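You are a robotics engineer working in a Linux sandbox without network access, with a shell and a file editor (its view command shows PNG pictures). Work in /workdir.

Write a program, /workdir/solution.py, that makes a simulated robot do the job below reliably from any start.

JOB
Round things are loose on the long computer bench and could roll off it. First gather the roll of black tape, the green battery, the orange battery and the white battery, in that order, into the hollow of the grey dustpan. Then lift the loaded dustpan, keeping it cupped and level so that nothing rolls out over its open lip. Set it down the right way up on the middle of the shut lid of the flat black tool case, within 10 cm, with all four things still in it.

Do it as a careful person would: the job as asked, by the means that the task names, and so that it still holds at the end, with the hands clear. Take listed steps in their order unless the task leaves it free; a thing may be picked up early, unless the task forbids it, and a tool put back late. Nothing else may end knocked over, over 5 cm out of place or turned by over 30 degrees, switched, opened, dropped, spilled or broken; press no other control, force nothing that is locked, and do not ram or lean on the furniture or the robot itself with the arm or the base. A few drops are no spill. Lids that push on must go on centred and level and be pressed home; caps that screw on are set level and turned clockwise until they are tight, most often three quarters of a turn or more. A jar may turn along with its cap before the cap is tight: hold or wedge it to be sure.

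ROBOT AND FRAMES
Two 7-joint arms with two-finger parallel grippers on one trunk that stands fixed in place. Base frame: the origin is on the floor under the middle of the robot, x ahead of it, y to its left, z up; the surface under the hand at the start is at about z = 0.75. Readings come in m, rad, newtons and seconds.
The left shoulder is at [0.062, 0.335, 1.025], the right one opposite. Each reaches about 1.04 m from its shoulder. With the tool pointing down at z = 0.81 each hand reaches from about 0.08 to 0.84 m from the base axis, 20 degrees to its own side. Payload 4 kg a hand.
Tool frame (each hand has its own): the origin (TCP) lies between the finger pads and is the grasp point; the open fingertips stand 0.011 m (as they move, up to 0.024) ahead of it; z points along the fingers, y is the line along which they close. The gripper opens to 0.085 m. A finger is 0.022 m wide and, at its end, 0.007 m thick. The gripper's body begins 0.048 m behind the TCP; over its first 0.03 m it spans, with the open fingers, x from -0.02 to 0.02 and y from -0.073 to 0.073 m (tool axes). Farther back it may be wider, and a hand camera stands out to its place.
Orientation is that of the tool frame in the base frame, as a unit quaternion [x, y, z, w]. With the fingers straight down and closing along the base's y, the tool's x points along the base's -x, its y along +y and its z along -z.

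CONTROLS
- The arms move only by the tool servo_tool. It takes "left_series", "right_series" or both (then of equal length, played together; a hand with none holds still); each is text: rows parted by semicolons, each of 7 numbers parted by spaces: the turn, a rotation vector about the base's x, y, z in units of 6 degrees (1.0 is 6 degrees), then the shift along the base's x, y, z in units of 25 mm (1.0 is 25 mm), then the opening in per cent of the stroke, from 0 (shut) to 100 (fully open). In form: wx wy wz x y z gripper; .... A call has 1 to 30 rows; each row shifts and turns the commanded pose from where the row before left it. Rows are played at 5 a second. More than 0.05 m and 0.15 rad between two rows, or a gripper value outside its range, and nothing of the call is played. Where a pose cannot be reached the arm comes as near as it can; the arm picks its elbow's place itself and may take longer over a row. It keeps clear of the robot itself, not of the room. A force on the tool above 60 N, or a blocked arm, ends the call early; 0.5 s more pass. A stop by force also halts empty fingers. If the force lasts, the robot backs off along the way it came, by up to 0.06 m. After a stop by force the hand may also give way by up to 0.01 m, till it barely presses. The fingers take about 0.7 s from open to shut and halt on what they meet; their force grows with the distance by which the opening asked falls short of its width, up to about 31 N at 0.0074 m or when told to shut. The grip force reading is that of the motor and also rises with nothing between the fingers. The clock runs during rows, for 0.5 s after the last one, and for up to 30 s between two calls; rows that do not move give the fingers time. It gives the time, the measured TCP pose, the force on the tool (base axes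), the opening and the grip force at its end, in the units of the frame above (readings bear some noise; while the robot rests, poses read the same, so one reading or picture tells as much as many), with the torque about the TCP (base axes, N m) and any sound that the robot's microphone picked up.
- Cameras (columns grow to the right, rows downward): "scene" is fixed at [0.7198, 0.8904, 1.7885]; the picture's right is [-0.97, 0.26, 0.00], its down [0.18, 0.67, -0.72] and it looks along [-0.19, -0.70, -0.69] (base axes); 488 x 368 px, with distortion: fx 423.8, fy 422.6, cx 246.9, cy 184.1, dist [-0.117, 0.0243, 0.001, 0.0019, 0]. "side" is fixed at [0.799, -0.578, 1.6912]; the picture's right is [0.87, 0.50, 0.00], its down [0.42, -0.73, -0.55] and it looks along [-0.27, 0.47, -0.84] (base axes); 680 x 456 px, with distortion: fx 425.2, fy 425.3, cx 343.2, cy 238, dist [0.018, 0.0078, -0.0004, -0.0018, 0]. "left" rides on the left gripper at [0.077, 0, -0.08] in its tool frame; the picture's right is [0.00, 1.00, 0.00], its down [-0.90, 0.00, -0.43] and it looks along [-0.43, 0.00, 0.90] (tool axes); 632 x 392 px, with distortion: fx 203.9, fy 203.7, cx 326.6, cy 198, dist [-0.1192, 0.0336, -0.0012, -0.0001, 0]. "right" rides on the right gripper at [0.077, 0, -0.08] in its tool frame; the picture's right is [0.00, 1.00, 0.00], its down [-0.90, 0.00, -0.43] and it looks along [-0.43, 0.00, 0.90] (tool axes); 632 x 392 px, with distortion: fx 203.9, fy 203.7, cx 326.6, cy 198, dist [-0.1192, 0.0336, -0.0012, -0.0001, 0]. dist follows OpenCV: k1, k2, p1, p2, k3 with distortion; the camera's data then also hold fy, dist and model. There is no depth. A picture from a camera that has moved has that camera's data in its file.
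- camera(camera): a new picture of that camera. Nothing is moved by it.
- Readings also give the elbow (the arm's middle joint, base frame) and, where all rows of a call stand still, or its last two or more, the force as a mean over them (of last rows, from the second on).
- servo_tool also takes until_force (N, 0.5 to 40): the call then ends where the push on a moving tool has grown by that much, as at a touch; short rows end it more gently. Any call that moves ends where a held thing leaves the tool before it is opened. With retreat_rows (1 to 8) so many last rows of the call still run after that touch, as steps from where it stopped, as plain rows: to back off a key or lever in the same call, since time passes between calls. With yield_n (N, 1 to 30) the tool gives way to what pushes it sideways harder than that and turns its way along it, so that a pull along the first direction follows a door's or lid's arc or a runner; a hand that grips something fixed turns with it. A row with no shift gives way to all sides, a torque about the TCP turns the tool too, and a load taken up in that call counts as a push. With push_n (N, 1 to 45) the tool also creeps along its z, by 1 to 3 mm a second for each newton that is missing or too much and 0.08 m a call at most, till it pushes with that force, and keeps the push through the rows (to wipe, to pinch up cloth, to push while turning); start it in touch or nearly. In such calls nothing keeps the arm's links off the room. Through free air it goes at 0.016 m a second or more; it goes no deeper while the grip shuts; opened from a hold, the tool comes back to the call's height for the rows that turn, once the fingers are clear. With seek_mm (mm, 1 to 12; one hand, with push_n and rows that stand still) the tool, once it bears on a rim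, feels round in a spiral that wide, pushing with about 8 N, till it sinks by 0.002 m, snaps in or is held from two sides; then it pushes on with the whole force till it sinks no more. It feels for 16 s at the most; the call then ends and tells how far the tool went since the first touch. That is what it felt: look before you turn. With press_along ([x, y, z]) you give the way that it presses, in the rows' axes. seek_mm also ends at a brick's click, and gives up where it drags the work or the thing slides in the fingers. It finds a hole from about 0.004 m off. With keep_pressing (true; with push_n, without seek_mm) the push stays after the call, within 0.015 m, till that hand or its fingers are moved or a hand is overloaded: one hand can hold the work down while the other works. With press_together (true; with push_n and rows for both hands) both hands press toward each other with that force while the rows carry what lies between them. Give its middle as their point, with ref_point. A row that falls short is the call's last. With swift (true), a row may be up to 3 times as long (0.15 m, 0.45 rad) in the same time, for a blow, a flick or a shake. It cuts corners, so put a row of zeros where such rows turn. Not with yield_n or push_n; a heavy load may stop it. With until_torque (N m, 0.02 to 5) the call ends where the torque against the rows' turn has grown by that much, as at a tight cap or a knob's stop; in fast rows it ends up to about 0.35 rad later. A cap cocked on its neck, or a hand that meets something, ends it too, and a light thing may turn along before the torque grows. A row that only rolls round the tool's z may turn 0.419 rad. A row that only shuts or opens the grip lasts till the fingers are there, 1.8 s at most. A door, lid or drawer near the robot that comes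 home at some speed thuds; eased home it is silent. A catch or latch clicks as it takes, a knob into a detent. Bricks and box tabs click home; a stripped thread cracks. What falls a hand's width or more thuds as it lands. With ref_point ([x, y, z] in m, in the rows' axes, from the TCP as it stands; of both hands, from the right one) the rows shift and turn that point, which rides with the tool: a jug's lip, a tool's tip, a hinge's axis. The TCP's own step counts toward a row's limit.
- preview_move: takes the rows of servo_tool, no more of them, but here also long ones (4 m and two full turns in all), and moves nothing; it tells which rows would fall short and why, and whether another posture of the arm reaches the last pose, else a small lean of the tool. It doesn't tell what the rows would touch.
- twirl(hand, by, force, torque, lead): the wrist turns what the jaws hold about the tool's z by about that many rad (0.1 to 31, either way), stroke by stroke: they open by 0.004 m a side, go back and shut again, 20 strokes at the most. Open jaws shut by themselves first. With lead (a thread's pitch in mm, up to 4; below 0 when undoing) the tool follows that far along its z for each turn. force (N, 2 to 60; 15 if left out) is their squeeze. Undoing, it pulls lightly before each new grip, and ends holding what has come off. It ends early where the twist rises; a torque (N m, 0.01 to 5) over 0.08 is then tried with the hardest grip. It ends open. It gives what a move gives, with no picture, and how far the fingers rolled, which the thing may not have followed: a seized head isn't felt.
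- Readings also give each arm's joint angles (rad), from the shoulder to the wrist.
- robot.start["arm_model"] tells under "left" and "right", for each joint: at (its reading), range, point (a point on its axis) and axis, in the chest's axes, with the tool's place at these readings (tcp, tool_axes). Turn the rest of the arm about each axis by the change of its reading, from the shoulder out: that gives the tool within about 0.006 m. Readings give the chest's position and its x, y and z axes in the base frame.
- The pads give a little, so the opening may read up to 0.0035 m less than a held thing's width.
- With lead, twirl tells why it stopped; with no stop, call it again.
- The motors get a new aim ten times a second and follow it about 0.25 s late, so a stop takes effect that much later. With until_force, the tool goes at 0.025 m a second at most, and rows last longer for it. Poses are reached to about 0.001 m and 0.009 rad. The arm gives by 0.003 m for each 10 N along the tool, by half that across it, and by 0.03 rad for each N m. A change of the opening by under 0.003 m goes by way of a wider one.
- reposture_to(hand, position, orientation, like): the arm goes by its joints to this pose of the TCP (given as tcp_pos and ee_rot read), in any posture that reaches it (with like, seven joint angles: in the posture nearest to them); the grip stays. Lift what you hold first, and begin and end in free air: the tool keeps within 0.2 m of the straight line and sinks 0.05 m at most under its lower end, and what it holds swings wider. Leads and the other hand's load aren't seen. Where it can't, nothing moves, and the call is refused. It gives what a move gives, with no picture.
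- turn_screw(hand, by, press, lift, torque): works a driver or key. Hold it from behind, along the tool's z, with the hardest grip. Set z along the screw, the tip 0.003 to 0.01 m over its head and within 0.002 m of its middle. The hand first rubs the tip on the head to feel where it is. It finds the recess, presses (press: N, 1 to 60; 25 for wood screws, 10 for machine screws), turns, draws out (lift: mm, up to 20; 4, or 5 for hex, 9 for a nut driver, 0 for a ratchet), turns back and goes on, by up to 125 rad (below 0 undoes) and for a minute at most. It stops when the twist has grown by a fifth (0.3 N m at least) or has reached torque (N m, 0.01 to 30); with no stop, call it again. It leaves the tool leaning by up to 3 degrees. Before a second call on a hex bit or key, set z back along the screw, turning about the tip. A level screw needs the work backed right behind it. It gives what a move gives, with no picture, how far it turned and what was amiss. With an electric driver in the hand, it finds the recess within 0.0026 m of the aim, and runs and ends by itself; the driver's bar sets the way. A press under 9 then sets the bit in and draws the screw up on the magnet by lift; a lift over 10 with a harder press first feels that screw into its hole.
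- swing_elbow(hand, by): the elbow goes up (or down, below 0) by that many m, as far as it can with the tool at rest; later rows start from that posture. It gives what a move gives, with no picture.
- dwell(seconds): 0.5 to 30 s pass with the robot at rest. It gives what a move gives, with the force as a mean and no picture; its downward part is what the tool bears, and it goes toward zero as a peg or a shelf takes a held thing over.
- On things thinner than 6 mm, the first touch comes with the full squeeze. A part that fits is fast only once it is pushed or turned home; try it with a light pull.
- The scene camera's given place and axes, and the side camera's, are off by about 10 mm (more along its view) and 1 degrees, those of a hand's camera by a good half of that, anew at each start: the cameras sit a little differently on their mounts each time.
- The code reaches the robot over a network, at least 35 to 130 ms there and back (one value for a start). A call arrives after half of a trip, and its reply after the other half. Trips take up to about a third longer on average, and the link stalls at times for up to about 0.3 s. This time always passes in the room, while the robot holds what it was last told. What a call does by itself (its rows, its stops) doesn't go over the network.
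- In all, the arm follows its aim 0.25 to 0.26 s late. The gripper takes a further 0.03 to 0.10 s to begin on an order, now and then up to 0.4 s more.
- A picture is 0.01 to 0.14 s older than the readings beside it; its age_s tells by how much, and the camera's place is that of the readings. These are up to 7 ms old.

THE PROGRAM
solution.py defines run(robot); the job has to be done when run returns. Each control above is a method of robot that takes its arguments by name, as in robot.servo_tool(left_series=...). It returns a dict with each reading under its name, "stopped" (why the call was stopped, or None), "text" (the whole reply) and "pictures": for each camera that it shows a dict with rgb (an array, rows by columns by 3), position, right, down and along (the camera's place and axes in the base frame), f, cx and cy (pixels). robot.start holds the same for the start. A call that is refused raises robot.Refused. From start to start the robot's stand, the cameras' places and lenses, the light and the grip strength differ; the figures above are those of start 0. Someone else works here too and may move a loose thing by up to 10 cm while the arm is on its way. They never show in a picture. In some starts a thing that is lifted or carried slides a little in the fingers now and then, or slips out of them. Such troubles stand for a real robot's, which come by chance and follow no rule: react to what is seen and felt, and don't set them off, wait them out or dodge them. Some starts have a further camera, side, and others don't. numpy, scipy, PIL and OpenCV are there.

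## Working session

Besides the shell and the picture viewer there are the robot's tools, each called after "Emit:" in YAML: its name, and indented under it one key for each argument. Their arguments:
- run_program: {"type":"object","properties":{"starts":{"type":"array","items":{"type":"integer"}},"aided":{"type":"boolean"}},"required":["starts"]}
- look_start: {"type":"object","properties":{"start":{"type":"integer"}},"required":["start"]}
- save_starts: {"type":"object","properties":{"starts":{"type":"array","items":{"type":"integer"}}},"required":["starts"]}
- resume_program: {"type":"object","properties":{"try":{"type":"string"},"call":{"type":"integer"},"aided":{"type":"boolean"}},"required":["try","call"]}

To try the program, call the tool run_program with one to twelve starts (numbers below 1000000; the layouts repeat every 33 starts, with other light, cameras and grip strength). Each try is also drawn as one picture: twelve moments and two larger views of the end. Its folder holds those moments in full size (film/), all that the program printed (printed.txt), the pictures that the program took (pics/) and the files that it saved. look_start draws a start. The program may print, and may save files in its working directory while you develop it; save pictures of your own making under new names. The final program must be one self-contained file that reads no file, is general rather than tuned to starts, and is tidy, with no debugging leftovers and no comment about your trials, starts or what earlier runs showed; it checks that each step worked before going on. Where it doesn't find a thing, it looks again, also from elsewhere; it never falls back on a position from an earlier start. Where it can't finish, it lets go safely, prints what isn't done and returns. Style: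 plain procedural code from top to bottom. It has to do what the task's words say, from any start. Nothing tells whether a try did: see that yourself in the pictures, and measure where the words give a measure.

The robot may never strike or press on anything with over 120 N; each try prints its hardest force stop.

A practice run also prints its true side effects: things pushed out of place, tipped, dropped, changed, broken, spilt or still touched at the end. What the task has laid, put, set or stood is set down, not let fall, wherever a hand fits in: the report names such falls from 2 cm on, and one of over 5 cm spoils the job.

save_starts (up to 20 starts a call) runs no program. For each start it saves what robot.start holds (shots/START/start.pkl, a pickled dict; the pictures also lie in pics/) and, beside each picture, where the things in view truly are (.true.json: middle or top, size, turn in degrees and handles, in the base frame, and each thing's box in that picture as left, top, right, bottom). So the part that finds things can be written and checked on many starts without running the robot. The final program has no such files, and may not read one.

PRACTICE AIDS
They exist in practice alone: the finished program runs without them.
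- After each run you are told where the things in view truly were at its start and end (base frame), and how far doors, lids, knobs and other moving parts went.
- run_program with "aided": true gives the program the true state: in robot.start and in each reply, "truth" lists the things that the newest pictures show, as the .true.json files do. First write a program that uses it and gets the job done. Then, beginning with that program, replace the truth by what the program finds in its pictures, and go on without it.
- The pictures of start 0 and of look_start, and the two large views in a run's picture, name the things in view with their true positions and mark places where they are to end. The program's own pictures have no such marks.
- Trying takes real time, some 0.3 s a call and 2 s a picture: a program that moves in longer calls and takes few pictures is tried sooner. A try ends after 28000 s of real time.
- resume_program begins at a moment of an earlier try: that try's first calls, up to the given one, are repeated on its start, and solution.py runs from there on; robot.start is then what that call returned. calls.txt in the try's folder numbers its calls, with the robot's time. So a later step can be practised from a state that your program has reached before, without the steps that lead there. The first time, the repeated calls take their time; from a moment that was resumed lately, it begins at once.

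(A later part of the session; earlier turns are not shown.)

```bash
cd /workdir; mkdir -p dev; cat > dev/util.py <<'E'
import json,glob,pickle
import numpy as np
def truth(s):
    T={}
    for f in sorted(glob.glob(f'/workdir/shots/{s}/pics/*.true.json')):
        j=json.load(open(f))
        for t in j['things']:
            n=t['name']
            if 'top' in t: n+='_top'
            T[n]=t
    return T
def start(s):
    return pickle.load(open(f'/workdir/shots/{s}/start.pkl','rb'))
E
cat > /tmp/t.py <<'E'
import sys; sys.path.insert(0,'/workdir/dev')
from util import *
for s in range(20):
    T=truth(s)
    print('---',s, sorted(set(T)-set(truth(0))))
    for n in ['insulating tape','green cell','orange cell','white cell','dustpan','dustpan_top','tool case lid','monitor']:
        t=T.get(n)
        if t: print('  ',n,{k:v for k,v in t.items() if k not in('name','box','moves','now','shut_open','tilt')})
E
python3 /tmp/t.py | cut -c1-190
```

```text
--- 0 []
   insulating tape {'centre': [0.43, 0.0, 0.759], 'size': [0.056, 0.056, 0.019], 'yaw': -90.0, 'foot_top_z': [0.75, 0.769]}
   green cell {'centre': [0.406, -0.165, 0.757], 'size': [0.014, 0.014, 0.05], 'yaw': -10.0, 'foot_top_z': [0.748, 0.766]}
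   orange cell {'centre': [0.521, -0.054, 0.757], 'size': [0.014, 0.014, 0.05], 'yaw': -20.0, 'foot_top_z': [0.748, 0.766]}
   white cell {'centre': [0.533, -0.162, 0.757], 'size': [0.014, 0.014, 0.05], 'yaw': 30.0, 'foot_top_z': [0.748, 0.766]}
   dustpan {'centre': [0.442, -0.391, 0.782], 'size': [0.343, 0.245, 0.064], 'yaw': 0.0, 'foot_top_z': [0.75, 0.814], 'handles': [[0.323, -0.392, 0.799]]}
   dustpan_top {'top': [0.48, -0.39, 0.755], 'size': [0.143, 0.202], 'yaw': 0.0}
   tool case lid {'centre': [0.792, 0.315, 0.811], 'handles': [[0.674, 0.309, 0.802]], 'axis': [-0.05, 1.0, 0.0], 'pivot': [0.904, 0.321, 0.793]}
   monitor {'centre': [0.781, -0.402, 0.942], 'size': [0.498, 0.201, 0.385], 'yaw': -95.0, 'foot_top_z': [0.75, 1.135]}
--- 1 ['black meter probe']
   insulating tape {'centre': [0.43, 0.1, 0.759], 'size': [0.056, 0.056, 0.019], 'yaw': -90.0, 'foot_top_z': [0.75, 0.769]}
   green cell {'centre': [0.406, -0.065, 0.757], 'size': [0.014, 0.014, 0.05], 'yaw': -10.0, 'foot_top_z': [0.748, 0.766]}
   orange cell {'centre': [0.521, 0.046, 0.757], 'size': [0.014, 0.014, 0.05], 'yaw': -20.0, 'foot_top_z': [0.748, 0.766]}
   white cell {'centre': [0.533, -0.062, 0.757], 'size': [0.014, 0.014, 0.05], 'yaw': 30.0, 'foot_top_z': [0.748, 0.766]}
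   dustpan {'centre': [0.442, -0.291, 0.782], 'size': [0.343, 0.245, 0.064], 'yaw': 0.0, 'foot_top_z': [0.75, 0.814], 'handles': [[0.323, -0.292, 0.799]]}
   dustpan_top {'top': [0.48, -0.291, 0.755], 'size': [0.143, 0.202], 'yaw': 0.0}
   tool case lid {'centre': [0.792, 0.415, 0.811], 'handles': [[0.674, 0.409, 0.802]], 'axis': [-0.05, 1.0, 0.0], 'pivot': [0.904, 0.421, 0.793]}
   monitor {'centre': [0.781, -0.302, 0.942], 'size': [0.498, 0.201, 0.385], 'yaw': -95.0, 'foot_top_z': [0.75, 1.135]}
--- 2 ['black meter probe', 'monitor cord', 'monitor power button']
   insulating tape {'centre': [0.43, 0.05, 0.759], 'size': [0.056, 0.056, 0.019], 'yaw': -90.0, 'foot_top_z': [0.75, 0.769]}
   green cell {'centre': [0.406, -0.115, 0.757], 'size': [0.014, 0.014, 0.05], 'yaw': -10.0, 'foot_top_z': [0.748, 0.766]}
   orange cell {'centre': [0.521, -0.004, 0.757], 'size': [0.014, 0.014, 0.05], 'yaw': -20.0, 'foot_top_z': [0.748, 0.766]}
   white cell {'centre': [0.533, -0.112, 0.757], 'size': [0.014, 0.014, 0.05], 'yaw': 30.0, 'foot_top_z': [0.748, 0.766]}
   dustpan {'centre': [0.442, -0.341, 0.782], 'size': [0.343, 0.245, 0.064], 'yaw': 0.0, 'foot_top_z': [0.75, 0.814], 'handles': [[0.323, -0.342, 0.799]]}
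   dustpan_top {'top': [0.48, -0.341, 0.755], 'size': [0.143, 0.202], 'yaw': 0.0}
   tool case lid {'centre': [0.792, 0.365, 0.811], 'handles': [[0.674, 0.359, 0.802]], 'axis': [-0.05, 1.0, 0.0], 'pivot': [0.904, 0.371, 0.793]}
   monitor {'centre': [0.781, -0.352, 0.942], 'size': [0.498, 0.201, 0.385], 'yaw': -95.0, 'foot_top_z': [0.75, 1.135]}
--- 3 []
   insulating tape {'centre': [0.43, 0.0, 0.759], 'size': [0.056, 0.056, 0.019], 'yaw': -90.0, 'foot_top_z': [0.75, 0.769]}
   green cell {'centre': [0.406, -0.165, 0.757], 'size': [0.014, 0.014, 0.05], 'yaw': -10.0, 'foot_top_z': [0.748, 0.766]}
   orange cell {'centre': [0.521, -0.054, 0.757], 'size': [0.014, 0.014, 0.05], 'yaw': -20.0, 'foot_top_z': [0.748, 0.766]}
   white cell {'centre': [0.533, -0.162, 0.757], 'size': [0.014, 0.014, 0.05], 'yaw': 30.0, 'foot_top_z': [0.748, 0.766]}
   dustpan {'centre': [0.442, -0.391, 0.782], 'size': [0.343, 0.245, 0.064], 'yaw': 0.0, 'foot_top_z': [0.75, 0.814], 'handles': [[0.323, -0.392, 0.799]]}
   dustpan_top {'top': [0.48, -0.39, 0.755], 'size': [0.143, 0.202], 'yaw': 0.0}
   tool case lid {'centre': [0.792, 0.315, 0.811], 'handles': [[0.674, 0.309, 0.802]], 'axis': [-0.05, 1.0, 0.0], 'pivot': [0.904, 0.321, 0.793]}
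   monitor {'centre': [0.781, -0.402, 0.942], 'size': [0.498, 0.201, 0.385], 'yaw': -95.0, 'foot_top_z': [0.75, 1.135]}
--- 4 ['near yellow multimeter dial dial']
   insulating tape {'centre': [0.43, 0.1, 0.759], 'size': [0.056, 0.056, 0.019], 'yaw': -90.0, 'foot_top_z': [0.75, 0.769]}
   green cell {'centre': [0.406, -0.065, 0.757], 'size': [0.014, 0.014, 0.05], 'yaw': -10.0, 'foot_top_z': [0.748, 0.766]}
   orange cell {'centre': [0.521, 0.046, 0.757], 'size': [0.014, 0.014, 0.05], 'yaw': -20.0, 'foot_top_z': [0.748, 0.766]}
   white cell {'centre': [0.533, -0.062, 0.757], 'size': [0.014, 0.014, 0.05], 'yaw': 30.0, 'foot_top_z': [0.748, 0.766]}
   dustpan {'centre': [0.442, -0.291, 0.782], 'size': [0.343, 0.245, 0.064], 'yaw': 0.0, 'foot_top_z': [0.75, 0.814], 'handles': [[0.323, -0.292, 0.799]]}
   dustpan_top {'top': [0.48, -0.29, 0.755], 'size': [0.143, 0.202], 'yaw': 0.0}
   tool case lid {'centre': [0.792, 0.415, 0.811], 'handles': [[0.674, 0.409, 0.802]], 'axis': [-0.05, 1.0, 0.0], 'pivot': [0.904, 0.421, 0.793]}
   monitor {'centre': [0.781, -0.302, 0.942], 'size': [0.498, 0.201, 0.385], 'yaw': -95.0, 'foot_top_z': [0.75, 1.135]}
--- 5 []
   insulating tape {'centre': [0.43, 0.05, 0.759], 'size': [0.056, 0.056, 0.019], 'yaw': -90.0, 'foot_top_z': [0.75, 0.769]}
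   green cell {'centre': [0.406, -0.115, 0.757], 'size': [0.014, 0.014, 0.05], 'yaw': -10.0, 'foot_top_z': [0.748, 0.766]}
   orange cell {'centre': [0.521, -0.004, 0.757], 'size': [0.014, 0.014, 0.05], 'yaw': -20.0, 'foot_top_z': [0.748, 0.766]}
   white cell {'centre': [0.533, -0.112, 0.757], 'size': [0.014, 0.014, 0.05], 'yaw': 30.0, 'foot_top_z': [0.748, 0.766]}
   dustpan {'centre': [0.442, -0.341, 0.782], 'size': [0.343, 0.245, 0.064], 'yaw': 0.0, 'foot_top_z': [0.75, 0.814], 'handles': [[0.323, -0.342, 0.799]]}
   dustpan_top {'top': [0.48, -0.341, 0.755], 'size': [0.143, 0.202], 'yaw': 0.0}
   tool case lid {'centre': [0.792, 0.365, 0.811], 'handles': [[0.674, 0.359, 0.802]], 'axis': [-0.05, 1.0, 0.0], 'pivot': [0.904, 0.371, 0.793]}
   monitor {'centre': [0.781, -0.352, 0.942], 'size': [0.498, 0.201, 0.385], 'yaw': -95.0, 'foot_top_z': [0.75, 1.135]}
--- 6 ['black meter probe']
   insulating tape {'centre': [0.43, 0.0, 0.759], 'size': [0.056, 0.056, 0.019], 'yaw': -90.0, 'foot_top_z': [0.75, 0.769]}
   green cell {'centre': [0.406, -0.165, 0.757], 'size': [0.014, 0.014, 0.05], 'yaw': -10.0, 'foot_top_z': [0.748, 0.766]}
   orange cell {'centre': [0.521, -0.054, 0.757], 'size': [0.014, 0.014, 0.05], 'yaw': -20.0, 'foot_top_z': [0.748, 0.766]}
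   white cell {'centre': [0.533, -0.162, 0.757], 'size': [0.014, 0.014, 0.05], 'yaw': 30.0, 'foot_top_z': [0.748, 0.766]}
   dustpan {'centre': [0.442, -0.391, 0.782], 'size': [0.343, 0.245, 0.064], 'yaw': 0.0, 'foot_top_z': [0.75, 0.814], 'handles': [[0.323, -0.392, 0.799]]}
   dustpan_top {'top': [0.48, -0.391, 0.755], 'size': [0.143, 0.202], 'yaw': 0.0}
   tool case lid {'centre': [0.792, 0.315, 0.811], 'handles': [[0.674, 0.309, 0.802]], 'axis': [-0.05, 1.0, 0.0], 'pivot': [0.904, 0.321, 0.793]}
   monitor {'centre': [0.781, -0.402, 0.942], 'size': [0.498, 0.201, 0.385], 'yaw': -95.0, 'foot_top_z': [0.75, 1.135]}
--- 7 []
   insulating tape {'centre': [0.43, 0.1, 0.759], 'size': [0.056, 0.056, 0.019], 'yaw': -90.0, 'foot_top_z': [0.75, 0.769]}
   green cell {'centre': [0.406, -0.065, 0.757], 'size': [0.014, 0.014, 0.05], 'yaw': -10.0, 'foot_top_z': [0.748, 0.766]}
   orange cell {'centre': [0.521, 0.046, 0.757], 'size': [0.014, 0.014, 0.05], 'yaw': -20.0, 'foot_top_z': [0.748, 0.766]}
   white cell {'centre': [0.533, -0.062, 0.757], 'size': [0.014, 0.014, 0.05], 'yaw': 30.0, 'foot_top_z': [0.748, 0.766]}
   dustpan {'centre': [0.442, -0.291, 0.782], 'size': [0.343, 0.245, 0.064], 'yaw': 0.0, 'foot_top_z': [0.75, 0.814], 'handles': [[0.323, -0.292, 0.799]]}
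   dustpan_top {'top': [0.48, -0.291, 0.755], 'size': [0.143, 0.202], 'yaw': 0.0}
   tool case lid {'centre': [0.792, 0.415, 0.811], 'handles': [[0.674, 0.409, 0.802]], 'axis': [-0.05, 1.0, 0.0], 'pivot': [0.904, 0.421, 0.793]}
   monitor {'centre': [0.781, -0.302, 0.942], 'size': [0.498, 0.201, 0.385], 'yaw': -95.0, 'foot_top_z': [0.75, 1.135]}
--- 8 ['black meter probe', 'monitor cord']
   insulating tape {'centre': [0.43, 0.05, 0.759], 'size': [0.056, 0.056, 0.019], 'yaw': -90.0, 'foot_top_z': [0.75, 0.769]}
   green cell {'centre': [0.406, -0.115, 0.757], 'size': [0.014, 0.014, 0.05], 'yaw': -10.0, 'foot_top_z': [0.748, 0.766]}
   orange cell {'centre': [0.521, -0.004, 0.757], 'size': [0.014, 0.014, 0.05], 'yaw': -20.0, 'foot_top_z': [0.748, 0.766]}
   white cell {'centre': [0.533, -0.112, 0.757], 'size': [0.014, 0.014, 0.05], 'yaw': 30.0, 'foot_top_z': [0.748, 0.766]}
   dustpan {'centre': [0.442, -0.341, 0.782], 'size': [0.343, 0.245, 0.064], 'yaw': 0.0, 'foot_top_z': [0.75, 0.814], 'handles': [[0.323, -0.342, 0.799]]}
   dustpan_top {'top': [0.48, -0.341, 0.755], 'size': [0.143, 0.202], 'yaw': 0.0}
   tool case lid {'centre': [0.792, 0.365, 0.811], 'handles': [[0.674, 0.359, 0.802]], 'axis': [-0.05, 1.0, 0.0], 'pivot': [0.904, 0.371, 0.793]}
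   monitor {'centre': [0.781, -0.352, 0.942], 'size': [0.498, 0.201, 0.385], 'yaw': -95.0, 'foot_top_z': [0.75, 1.135]}
--- 9 ['rear black test lead']
   insulating tape {'centre': [0.43, 0.0, 0.759], 'size': [0.056, 0.056, 0.019], 'yaw': -90.0, 'foot_top_z': [0.75, 0.769]}
   green cell {'centre': [0.406, -0.165, 0.757], 'size': [0.014, 0.014, 0.05], 'yaw': -10.0, 'foot_top_z': [0.748, 0.766]}
   orange cell {'centre': [0.521, -0.054, 0.757], 'size': [0.014, 0.014, 0.05], 'yaw': -20.0, 'foot_top_z': [0.748, 0.766]}
   white cell {'centre': [0.533, -0.162, 0.757], 'size': [0.014, 0.014, 0.05], 'yaw': 30.0, 'foot_top_z': [0.748, 0.766]}
   dustpan {'centre': [0.442, -0.391, 0.782], 'size': [0.343, 0.245, 0.064], 'yaw': 0.0, 'foot_top_z': [0.75, 0.814], 'handles': [[0.323, -0.392, 0.799]]}
   dustpan_top {'top': [0.48, -0.391, 0.755], 'size': [0.143, 0.202], 'yaw': 0.0}
   tool case lid {'centre': [0.792, 0.315, 0.811], 'handles': [[0.674, 0.309, 0.802]], 'axis': [-0.05, 1.0, 0.0], 'pivot': [0.904, 0.321, 0.793]}
--- 10 ['black meter probe', 'monitor cord']
   insulating tape {'centre': [0.43, 0.1, 0.759], 'size': [0.056, 0.056, 0.019], 'yaw': -90.0, 'foot_top_z': [0.75, 0.769]}
   green cell {'centre': [0.406, -0.065, 0.757], 'size': [0.014, 0.014, 0.05], 'yaw': -10.0, 'foot_top_z': [0.748, 0.766]}
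   orange cell {'centre': [0.521, 0.046, 0.757], 'size': [0.014, 0.014, 0.05], 'yaw': -20.0, 'foot_top_z': [0.748, 0.766]}
   white cell {'centre': [0.533, -0.062, 0.757], 'size': [0.014, 0.014, 0.05], 'yaw': 30.0, 'foot_top_z': [0.748, 0.766]}
   dustpan {'centre': [0.442, -0.291, 0.782], 'size': [0.343, 0.245, 0.064], 'yaw': 0.0, 'foot_top_z': [0.75, 0.814], 'handles': [[0.323, -0.292, 0.799]]}
   dustpan_top {'top': [0.48, -0.291, 0.755], 'size': [0.143, 0.202], 'yaw': 0.0}
   tool case lid {'centre': [0.792, 0.415, 0.811], 'handles': [[0.674, 0.409, 0.802]], 'axis': [-0.05, 1.0, 0.0], 'pivot': [0.904, 0.421, 0.793]}
   monitor {'centre': [0.781, -0.302, 0.942], 'size': [0.498, 0.201, 0.385], 'yaw': -95.0, 'foot_top_z': [0.75, 1.135]}
--- 11 ['black meter probe']
   insulating tape {'centre': [0.43, 0.05, 0.759], 'size': [0.056, 0.056, 0.019], 'yaw': -90.0, 'foot_top_z': [0.75, 0.769]}
   green cell {'centre': [0.406, -0.115, 0.757], 'size': [0.014, 0.014, 0.05], 'yaw': -10.0, 'foot_top_z': [0.748, 0.766]}
   orange cell {'centre': [0.521, -0.004, 0.757], 'size': [0.014, 0.014, 0.05], 'yaw': -20.0, 'foot_top_z': [0.748, 0.766]}
   white cell {'centre': [0.533, -0.112, 0.757], 'size': [0.014, 0.014, 0.05], 'yaw': 30.0, 'foot_top_z': [0.748, 0.766]}
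   dustpan {'centre': [0.442, -0.341, 0.782], 'size': [0.343, 0.245, 0.064], 'yaw': 0.0, 'foot_top_z': [0.75, 0.814], 'handles': [[0.323, -0.342, 0.799]]}
   dustpan_top {'top': [0.48, -0.341, 0.755], 'size': [0.143, 0.202], 'yaw': 0.0}
   tool case lid {'centre': [0.792, 0.365, 0.811], 'handles': [[0.674, 0.359, 0.802]], 'axis': [-0.05, 1.0, 0.0], 'pivot': [0.904, 0.371, 0.793]}
   monitor {'centre': [0.781, -0.352, 0.942], 'size': [0.498, 0.201, 0.385], 'yaw': -95.0, 'foot_top_z': [0.75, 1.135]}
--- 12 []
   insulating tape {'centre': [0.43, 0.0, 0.759], 'size': [0.056, 0.056, 0.019], 'yaw': -90.0, 'foot_top_z': [0.75, 0.769]}
   green cell {'centre': [0.406, -0.165, 0.757], 'size': [0.014, 0.014, 0.05], 'yaw': -10.0, 'foot_top_z': [0.748, 0.766]}
   orange cell {'centre': [0.521, -0.054, 0.757], 'size': [0.014, 0.014, 0.05], 'yaw': -20.0, 'foot_top_z': [0.748, 0.766]}
   white cell {'centre': [0.533, -0.162, 0.757], 'size': [0.014, 0.014, 0.05], 'yaw': 30.0, 'foot_top_z': [0.748, 0.766]}
   dustpan {'centre': [0.442, -0.391, 0.782], 'size': [0.343, 0.245, 0.064], 'yaw': 0.0, 'foot_top_z': [0.75, 0.814], 'handles': [[0.323, -0.392, 0.799]]}
   dustpan_top {'top': [0.48, -0.391, 0.755], 'size': [0.143, 0.202], 'yaw': 0.0}
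   tool case lid {'centre': [0.792, 0.315, 0.811], 'handles': [[0.674, 0.309, 0.802]], 'axis': [-0.05, 1.0, 0.0], 'pivot': [0.904, 0.321, 0.793]}
   monitor {'centre': [0.781, -0.402, 0.942], 'size': [0.498, 0.201, 0.385], 'yaw': -95.0, 'foot_top_z': [0.75, 1.135]}
--- 13 []
   insulating tape {'centre': [0.43, 0.1, 0.759], 'size': [0.056, 0.056, 0.019], 'yaw': -90.0, 'foot_top_z': [0.75, 0.769]}
   green cell {'centre': [0.406, -0.065, 0.757], 'size': [0.014, 0.014, 0.05], 'yaw': -10.0, 'foot_top_z': [0.748, 0.766]}
   orange cell {'centre': [0.521, 0.046, 0.757], 'size': [0.014, 0.014, 0.05], 'yaw': -20.0, 'foot_top_z': [0.748, 0.766]}
   white cell {'centre': [0.533, -0.062, 0.757], 'size': [0.014, 0.014, 0.05], 'yaw': 30.0, 'foot_top_z': [0.748, 0.766]}
   dustpan {'centre': [0.442, -0.291, 0.782], 'size': [0.343, 0.245, 0.064], 'yaw': 0.0, 'foot_top_z': [0.75, 0.814], 'handles': [[0.323, -0.292, 0.799]]}
   dustpan_top {'top': [0.48, -0.291, 0.755], 'size': [0.143, 0.202], 'yaw': 0.0}
   tool case lid {'centre': [0.792, 0.415, 0.811], 'handles': [[0.674, 0.409, 0.802]], 'axis': [-0.05, 1.0, 0.0], 'pivot': [0.904, 0.421, 0.793]}
   monitor {'centre': [0.781, -0.302, 0.942], 'size': [0.498, 0.201, 0.385], 'yaw': -95.0, 'foot_top_z': [0.75, 1.135]}
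--- 14 ['black meter probe']
   insulating tape {'centre': [0.43, 0.05, 0.759], 'size': [0.056, 0.056, 0.019], 'yaw': -90.0, 'foot_top_z': [0.75, 0.769]}
   green cell {'centre': [0.406, -0.115, 0.757], 'size': [0.014, 0.014, 0.05], 'yaw': -10.0, 'foot_top_z': [0.748, 0.766]}
   orange cell {'centre': [0.521, -0.004, 0.757], 'size': [0.014, 0.014, 0.05], 'yaw': -20.0, 'foot_top_z': [0.748, 0.766]}
   white cell {'centre': [0.533, -0.112, 0.757], 'size': [0.014, 0.014, 0.05], 'yaw': 30.0, 'foot_top_z': [0.748, 0.766]}
   dustpan {'centre': [0.442, -0.341, 0.782], 'size': [0.343, 0.245, 0.064], 'yaw': 0.0, 'foot_top_z': [0.75, 0.814], 'handles': [[0.323, -0.342, 0.799]]}
   dustpan_top {'top': [0.48, -0.341, 0.755], 'size': [0.143, 0.202], 'yaw': 0.0}
   tool case lid {'centre': [0.792, 0.365, 0.811], 'handles': [[0.674, 0.359, 0.802]], 'axis': [-0.05, 1.0, 0.0], 'pivot': [0.904, 0.371, 0.793]}
   monitor {'centre': [0.781, -0.352, 0.942], 'size': [0.498, 0.201, 0.385], 'yaw': -95.0, 'foot_top_z': [0.75, 1.135]}
--- 15 ['black meter probe', 'black test lead', 'monitor cord']
   insulating tape {'centre': [0.43, 0.0, 0.759], 'size': [0.056, 0.056, 0.019], 'yaw': -90.0, 'foot_top_z': [0.75, 0.769]}
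   green cell {'centre': [0.406, -0.165, 0.757], 'size': [0.014, 0.014, 0.05], 'yaw': -10.0, 'foot_top_z': [0.748, 0.766]}
   orange cell {'centre': [0.521, -0.054, 0.757], 'size': [0.014, 0.014, 0.05], 'yaw': -20.0, 'foot_top_z': [0.748, 0.766]}
   white cell {'centre': [0.533, -0.162, 0.757], 'size': [0.014, 0.014, 0.05], 'yaw': 30.0, 'foot_top_z': [0.748, 0.766]}
   dustpan {'centre': [0.442, -0.391, 0.782], 'size': [0.343, 0.245, 0.064], 'yaw': 0.0, 'foot_top_z': [0.75, 0.814], 'handles': [[0.323, -0.392, 0.799]]}
   dustpan_top {'top': [0.48, -0.391, 0.755], 'size': [0.143, 0.202], 'yaw': 0.0}
   tool case lid {'centre': [0.792, 0.315, 0.811], 'handles': [[0.674, 0.309, 0.802]], 'axis': [-0.05, 1.0, 0.0], 'pivot': [0.904, 0.321, 0.793]}
   monitor {'centre': [0.781, -0.402, 0.942], 'size': [0.498, 0.201, 0.385], 'yaw': -95.0, 'foot_top_z': [0.75, 1.135]}
--- 16 []
   insulating tape {'centre': [0.43, 0.1, 0.759], 'size': [0.056, 0.056, 0.019], 'yaw': -90.0, 'foot_top_z': [0.75, 0.769]}
   green cell {'centre': [0.406, -0.065, 0.757], 'size': [0.014, 0.014, 0.05], 'yaw': -10.0, 'foot_top_z': [0.748, 0.766]}
   orange cell {'centre': [0.521, 0.046, 0.757], 'size': [0.014, 0.014, 0.05], 'yaw': -20.0, 'foot_top_z': [0.748, 0.766]}
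   white cell {'centre': [0.533, -0.062, 0.757], 'size': [0.014, 0.014, 0.05], 'yaw': 30.0, 'foot_top_z': [0.748, 0.766]}
   dustpan {'centre': [0.442, -0.291, 0.782], 'size': [0.343, 0.245, 0.064], 'yaw': 0.0, 'foot_top_z': [0.75, 0.814], 'handles': [[0.323, -0.292, 0.799]]}
   dustpan_top {'top': [0.48, -0.29, 0.755], 'size': [0.143, 0.202], 'yaw': 0.0}
   tool case lid {'centre': [0.792, 0.415, 0.811], 'handles': [[0.674, 0.409, 0.802]], 'axis': [-0.05, 1.0, 0.0], 'pivot': [0.904, 0.421, 0.793]}
   monitor {'centre': [0.781, -0.302, 0.942], 'size': [0.498, 0.201, 0.385], 'yaw': -95.0, 'foot_top_z': [0.75, 1.135]}
--- 17 ['black meter probe']
   insulating tape {'centre': [0.43, 0.05, 0.759], 'size': [0.056, 0.056, 0.019], 'yaw': -90.0, 'foot_top_z': [0.75, 0.769]}
   green cell {'centre': [0.406, -0.115, 0.757], 'size': [0.014, 0.014, 0.05], 'yaw': -10.0, 'foot_top_z': [0.748, 0.766]}
   orange cell {'centre': [0.521, -0.004, 0.757], 'size': [0.014, 0.014, 0.05], 'yaw': -20.0, 'foot_top_z': [0.748, 0.766]}
   white cell {'centre': [0.533, -0.112, 0.757], 'size': [0.014, 0.014, 0.05], 'yaw': 30.0, 'foot_top_z': [0.748, 0.766]}
   dustpan {'centre': [0.442, -0.341, 0.782], 'size': [0.343, 0.245, 0.064], 'yaw': 0.0, 'foot_top_z': [0.75, 0.814], 'handles': [[0.323, -0.342, 0.799]]}
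   dustpan_top {'top': [0.48, -0.341, 0.755], 'size': [0.143, 0.202], 'yaw': 0.0}
   tool case lid {'centre': [0.792, 0.365, 0.811], 'handles': [[0.674, 0.359, 0.802]], 'axis': [-0.05, 1.0, 0.0], 'pivot': [0.904, 0.371, 0.793]}
   monitor {'centre': [0.781, -0.352, 0.942], 'size': [0.498, 0.201, 0.385], 'yaw': -95.0, 'foot_top_z': [0.75, 1.135]}
--- 18 []
   insulating tape {'centre': [0.43, 0.0, 0.759], 'size': [0.056, 0.056, 0.019], 'yaw': -90.0, 'foot_top_z': [0.75, 0.769]}
   green cell {'centre': [0.406, -0.165, 0.757], 'size': [0.014, 0.014, 0.05], 'yaw': -10.0, 'foot_top_z': [0.748, 0.766]}
   orange cell {'centre': [0.521, -0.054, 0.757], 'size': [0.014, 0.014, 0.05], 'yaw': -20.0, 'foot_top_z': [0.748, 0.766]}
   white cell {'centre': [0.533, -0.162, 0.757], 'size': [0.014, 0.014, 0.05], 'yaw': 30.0, 'foot_top_z': [0.748, 0.766]}
   dustpan {'centre': [0.442, -0.391, 0.782], 'size': [0.343, 0.245, 0.064], 'yaw': 0.0, 'foot_top_z': [0.75, 0.814], 'handles': [[0.323, -0.392, 0.799]]}
   dustpan_top {'top': [0.48, -0.39, 0.755], 'size': [0.143, 0.202], 'yaw': 0.0}
   tool case lid {'centre': [0.792, 0.315, 0.811], 'handles': [[0.674, 0.309, 0.802]], 'axis': [-0.05, 1.0, 0.0], 'pivot': [0.904, 0.321, 0.793]}
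   monitor {'centre': [0.781, -0.402, 0.942], 'size': [0.498, 0.201, 0.385], 'yaw': -95.0, 'foot_top_z': [0.75, 1.135]}
--- 19 []
   insulating tape {'centre': [0.43, 0.1, 0.759], 'size': [0.056, 0.056, 0.019], 'yaw': -90.0, 'foot_top_z': [0.75, 0.769]}
   green cell {'centre': [0.406, -0.065, 0.757], 'size': [0.014, 0.014, 0.05], 'yaw': -10.0, 'foot_top_z': [0.748, 0.766]}
   orange cell {'centre': [0.521, 0.046, 0.757], 'size': [0.014, 0.014, 0.05], 'yaw': -20.0, 'foot_top_z': [0.748, 0.766]}
   white cell {'centre': [0.533, -0.062, 0.757], 'size': [0.014, 0.014, 0.05], 'yaw': 30.0, 'foot_top_z': [0.748, 0.766]}
   dustpan {'centre': [0.442, -0.291, 0.782], 'size': [0.343, 0.245, 0.064], 'yaw': 0.0, 'foot_top_z': [0.75, 0.814], 'handles': [[0.323, -0.292, 0.799]]}
   dustpan_top {'top': [0.48, -0.291, 0.755], 'size': [0.143, 0.202], 'yaw': 0.0}
   tool case lid {'centre': [0.792, 0.415, 0.811], 'handles': [[0.674, 0.409, 0.802]], 'axis': [-0.05, 1.0, 0.0], 'pivot': [0.904, 0.421, 0.793]}
   monitor {'centre': [0.781, -0.302, 0.942], 'size': [0.498, 0.201, 0.385], 'yaw': -95.0, 'foot_top_z': [0.75, 1.135]}
```

```bash
cd /workdir; cat > /tmp/t.py <<'E'
import sys; sys.path.insert(0,'/workdir/dev')
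from util import *
import cv2
for cam in ['side','scene','left','right']:
    ims=[]
    for s in range(12):
        d=start(s); im=d['pictures'][cam]['rgb'][:,:,::-1].copy()
        print(cam,s,im.shape,np.round(d['pictures'][cam]['position'],2),d['pictures'][cam]['f'])
        im=cv2.resize(im,(500,340)); cv2.putText(im,str(s),(5,25),0,1,(0,255,0),2); ims.append(im)
    cv2.imwrite(f'/workdir/dev/m_{cam}.png',np.vstack([np.hstack(ims[i:i+4]) for i in range(0,12,4)]))
E
python3 /tmp/t.py
```

```text
side 0 (456, 680, 3) [ 0.8  -0.58  1.69] 425.2
side 1 (456, 680, 3) [0.79 0.68 1.57] 398.6
side 2 (456, 680, 3) [0.31 0.75 1.47] 616.6
side 3 (456, 680, 3) [0.76 0.65 1.99] 541.8
side 4 (456, 680, 3) [ 0.15 -0.96  1.78] 627.0
side 5 (456, 680, 3) [ 0.52 -1.33  2.06] 627.0
side 6 (456, 680, 3) [0.82 0.39 1.71] 381.9
side 7 (456, 680, 3) [ 0.67 -0.67  1.62] 442.6
side 8 (456, 680, 3) [ 0.75 -0.72  1.56] 451.1
side 9 (456, 680, 3) [ 0.51 -1.06  2.33] 627.0
side 10 (456, 680, 3) [0.68 1.09 2.27] 627.0
side 11 (456, 680, 3) [-0.01 -0.42  1.67] 490.7
scene 0 (368, 488, 3) [0.72 0.89 1.79] 423.8
scene 1 (368, 488, 3) [ 0.72 -0.63  1.64] 335.5
scene 2 (368, 488, 3) [ 0.04 -0.75  1.41] 372.4
scene 3 (368, 488, 3) [ 0.77 -0.69  1.62] 322.5
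scene 4 (368, 488, 3) [ 0.81 -0.67  1.56] 352.6
scene 5 (368, 488, 3) [ 0.5  -0.68  1.66] 313.9
scene 6 (368, 488, 3) [ 0.79 -0.56  1.71] 319.7
scene 7 (368, 488, 3) [0.58 0.69 1.62] 327.3
scene 8 (368, 488, 3) [0.52 0.97 1.79] 451.1
scene 9 (368, 488, 3) [ 0.79 -0.75  1.54] 331.9
scene 10 (368, 488, 3) [0.82 0.53 1.69] 291.6
scene 11 (368, 488, 3) [0.8  0.51 1.67] 296.7
left 0 (392, 632, 3) [0.38 0.07 1.12] 203.9
left 1 (392, 632, 3) [0.36 0.13 1.18] 203.9
left 2 (392, 632, 3) [0.44 0.16 1.11] 203.9
left 3 (392, 632, 3) [0.38 0.07 1.19] 203.9
left 4 (392, 632, 3) [0.44 0.18 1.11] 203.9
left 5 (392, 632, 3) [0.43 0.19 1.13] 203.9
left 6 (392, 632, 3) [0.37 0.11 1.17] 203.9
left 7 (392, 632, 3) [0.37 0.12 1.2 ] 203.9
left 8 (392, 632, 3) [0.35 0.16 1.21] 203.9
left 9 (392, 632, 3) [0.45 0.13 1.11] 203.9
left 10 (392, 632, 3) [0.35 0.16 1.15] 203.9
left 11 (392, 632, 3) [0.36 0.13 1.2 ] 203.9
right 0 (392, 632, 3) [ 0.3  -0.26  1.2 ] 203.9
right 1 (392, 632, 3) [ 0.35 -0.16  1.19] 203.9
right 2 (392, 632, 3) [ 0.48 -0.4   1.11] 203.9
right 3 (392, 632, 3) [ 0.31 -0.24  1.2 ] 203.9
right 4 (392, 632, 3) [ 0.35 -0.18  1.2 ] 203.9
right 5 (392, 632, 3) [ 0.33 -0.2   1.16] 203.9
right 6 (392, 632, 3) [ 0.37 -0.31  1.17] 203.9
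right 7 (392, 632, 3) [ 0.33 -0.21  1.19] 203.9
right 8 (392, 632, 3) [ 0.38 -0.3   1.11] 203.9
right 9 (392, 632, 3) [ 0.3  -0.26  1.2 ] 203.9
right 10 (392, 632, 3) [ 0.39 -0.27  1.14] 203.9
right 11 (392, 632, 3) [ 0.37 -0.3   1.14] 203.9
```

View /workdir/dev/m_side.png

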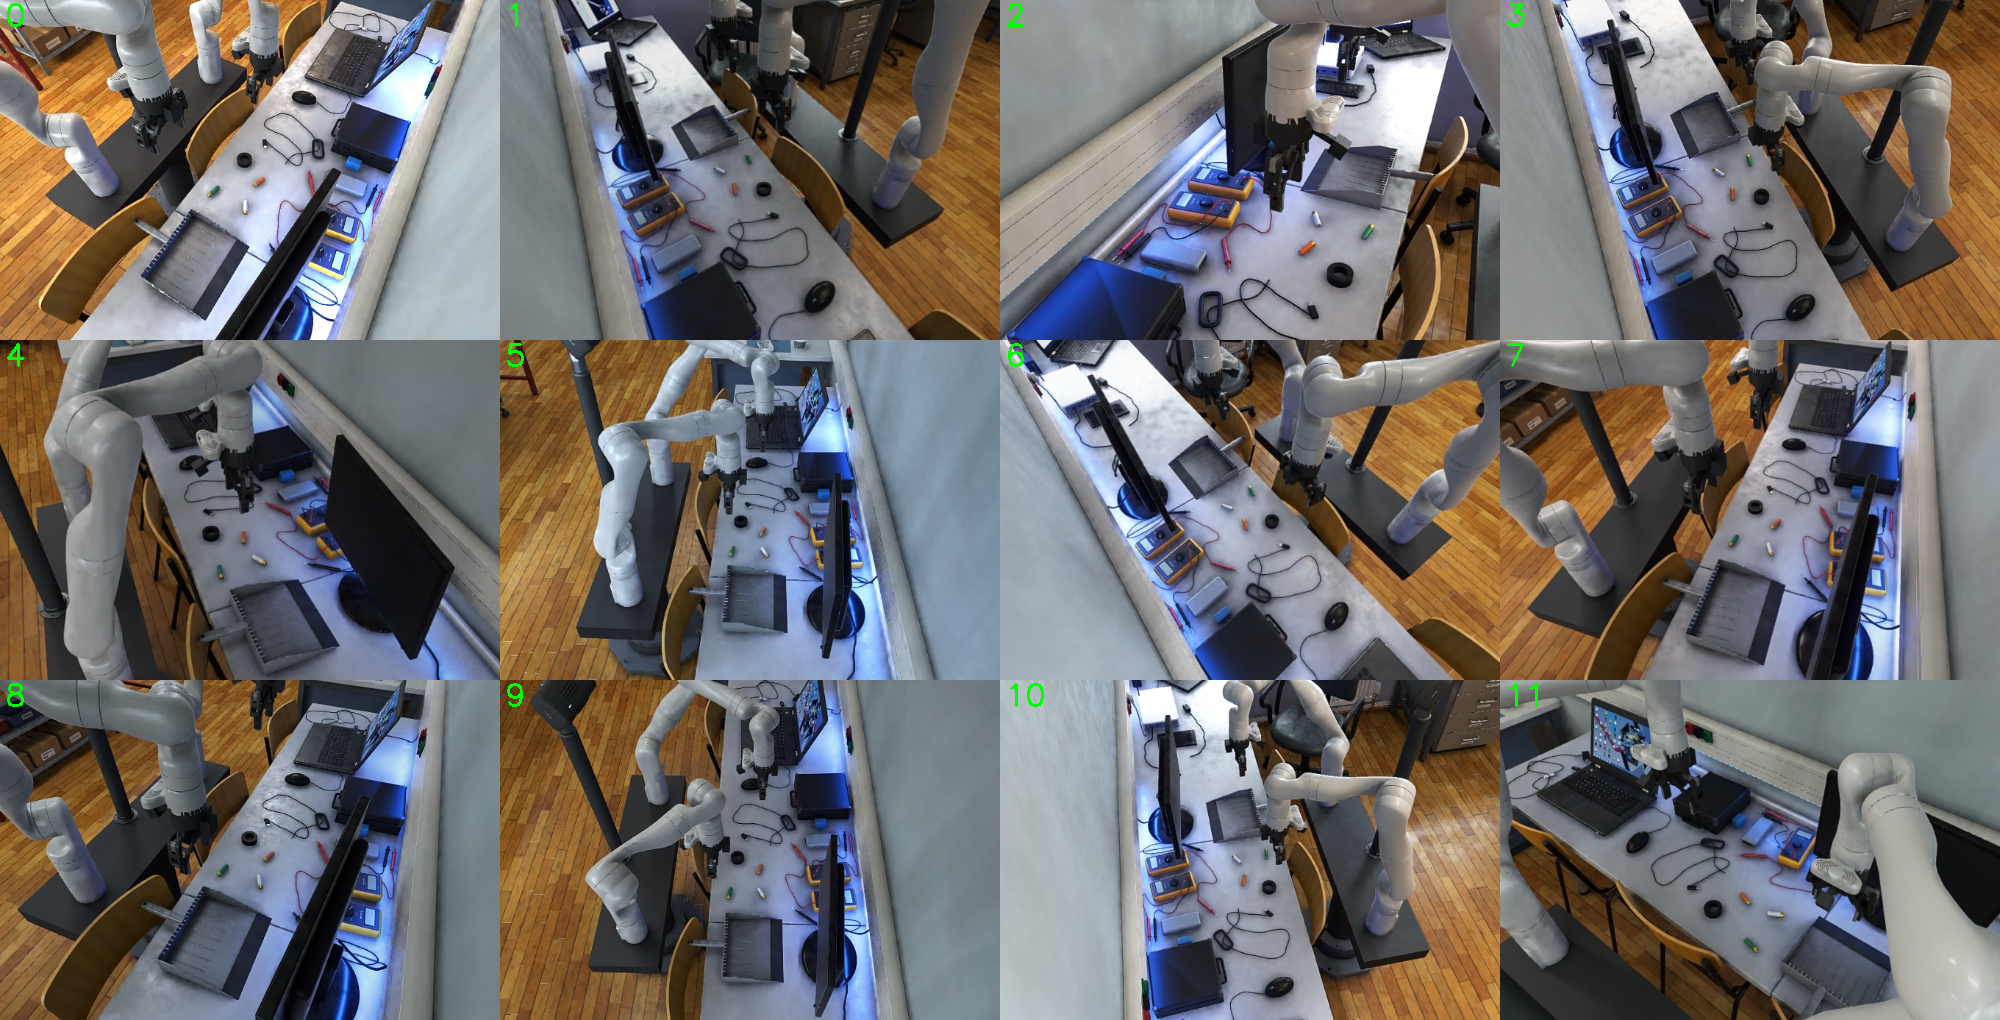

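View /workdir/dev/m_right.png

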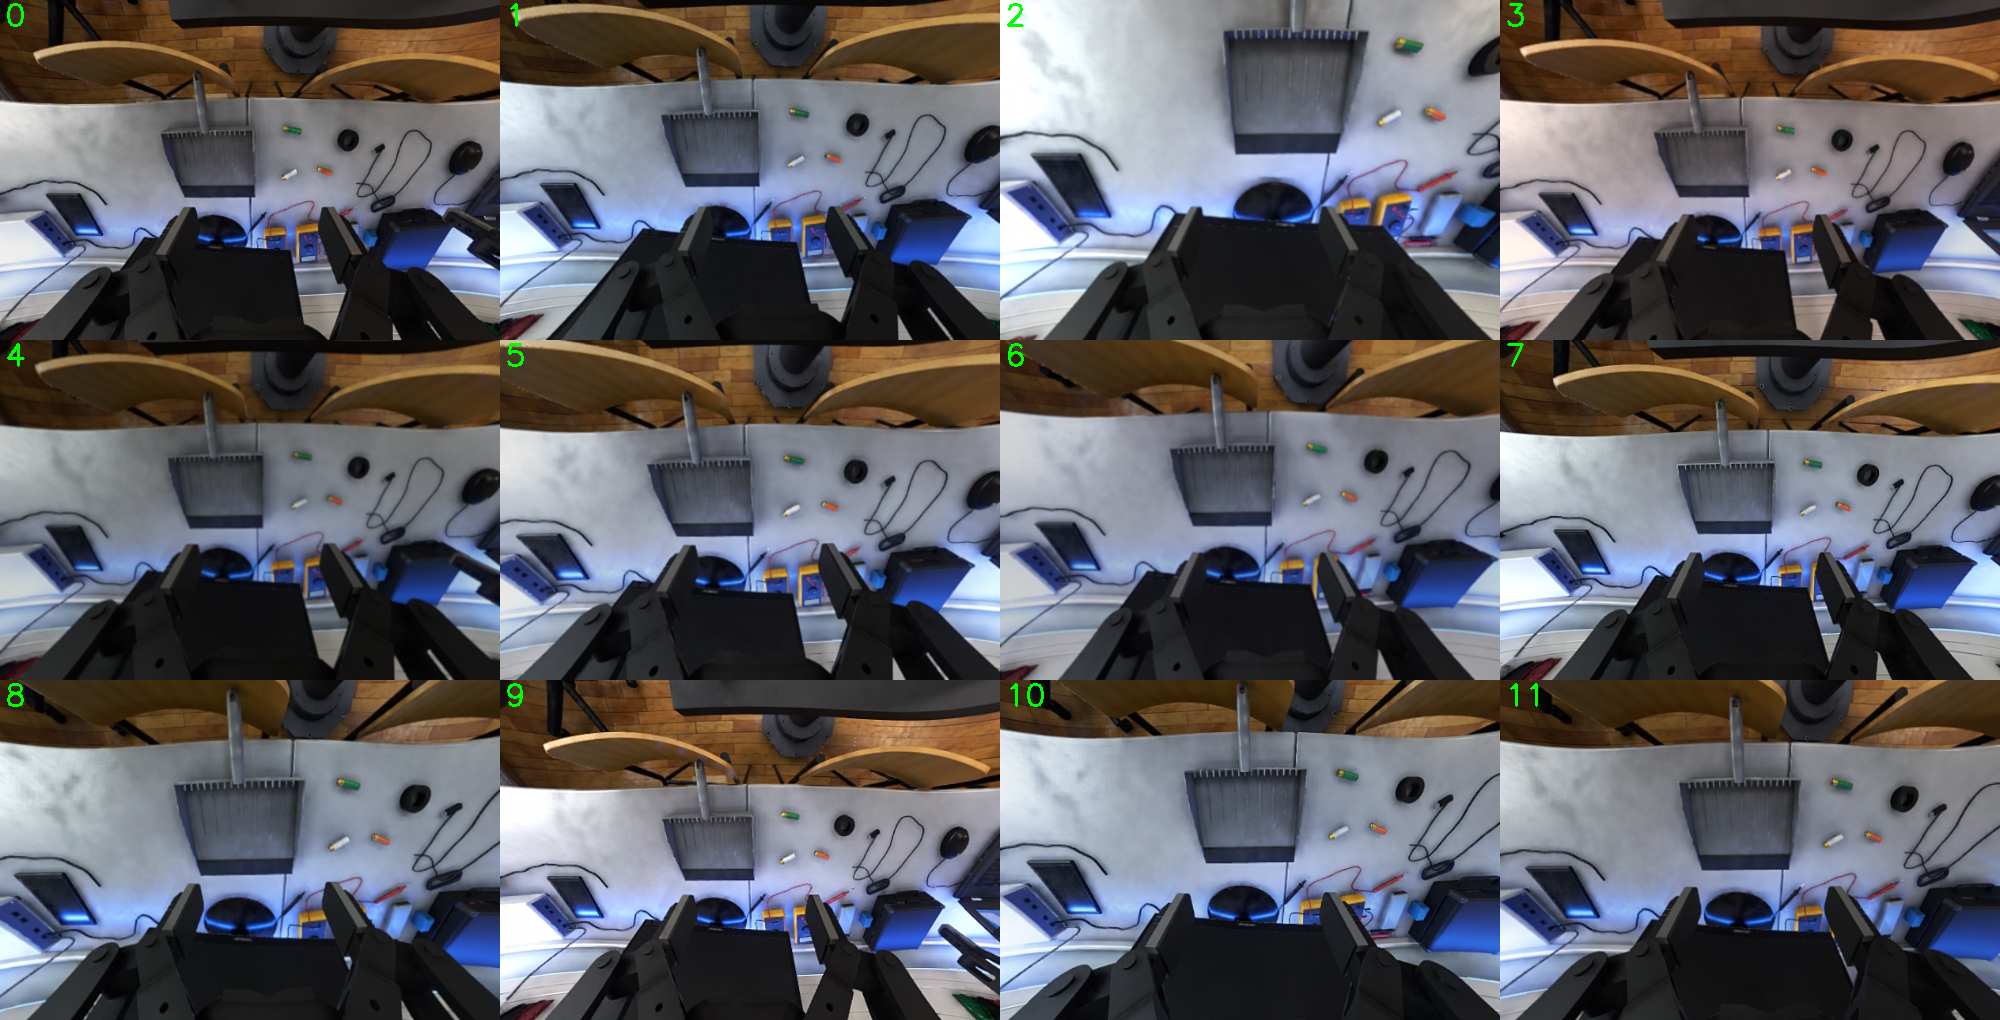

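```bash
cd /workdir; cat > /tmp/t.py <<'E'
import sys; sys.path.insert(0,'/workdir/dev')
from util import *
import cv2
def crop(s,cam,name,pad,sc):
    j=json.load(open(f'shots/{s}/pics/000_{cam}.true.json'))
    t=[t for t in j['things'] if t['name']==name and 'box' in t][0]
    l,tp,r,b=t['box']
    im=start(s)['pictures'][cam]['rgb'][:,:,::-1]
    c=im[max(0,tp-pad):b+pad,max(0,l-pad):r+pad]
    k=sc/max(c.shape[:2])
    c=cv2.resize(c,None,fx=k,fy=k,interpolation=cv2.INTER_CUBIC)
    o=np.zeros((sc,sc,3),np.uint8); o[:c.shape[0],:c.shape[1]]=c[:sc,:sc]
    return o
a=[crop(0,'side','dustpan',20,640),crop(4,'side','dustpan',20,640),crop(2,'side','dustpan',20,640),crop(8,'right','dustpan',20,640),crop(8,'side','dustpan',20,640),crop(5,'side','dustpan',20,640)]
cv2.imwrite('dev/a.png',np.vstack([np.hstack(a[:3]),np.hstack(a[3:])]))
E
python3 /tmp/t.py
```

```text
(no output)
```

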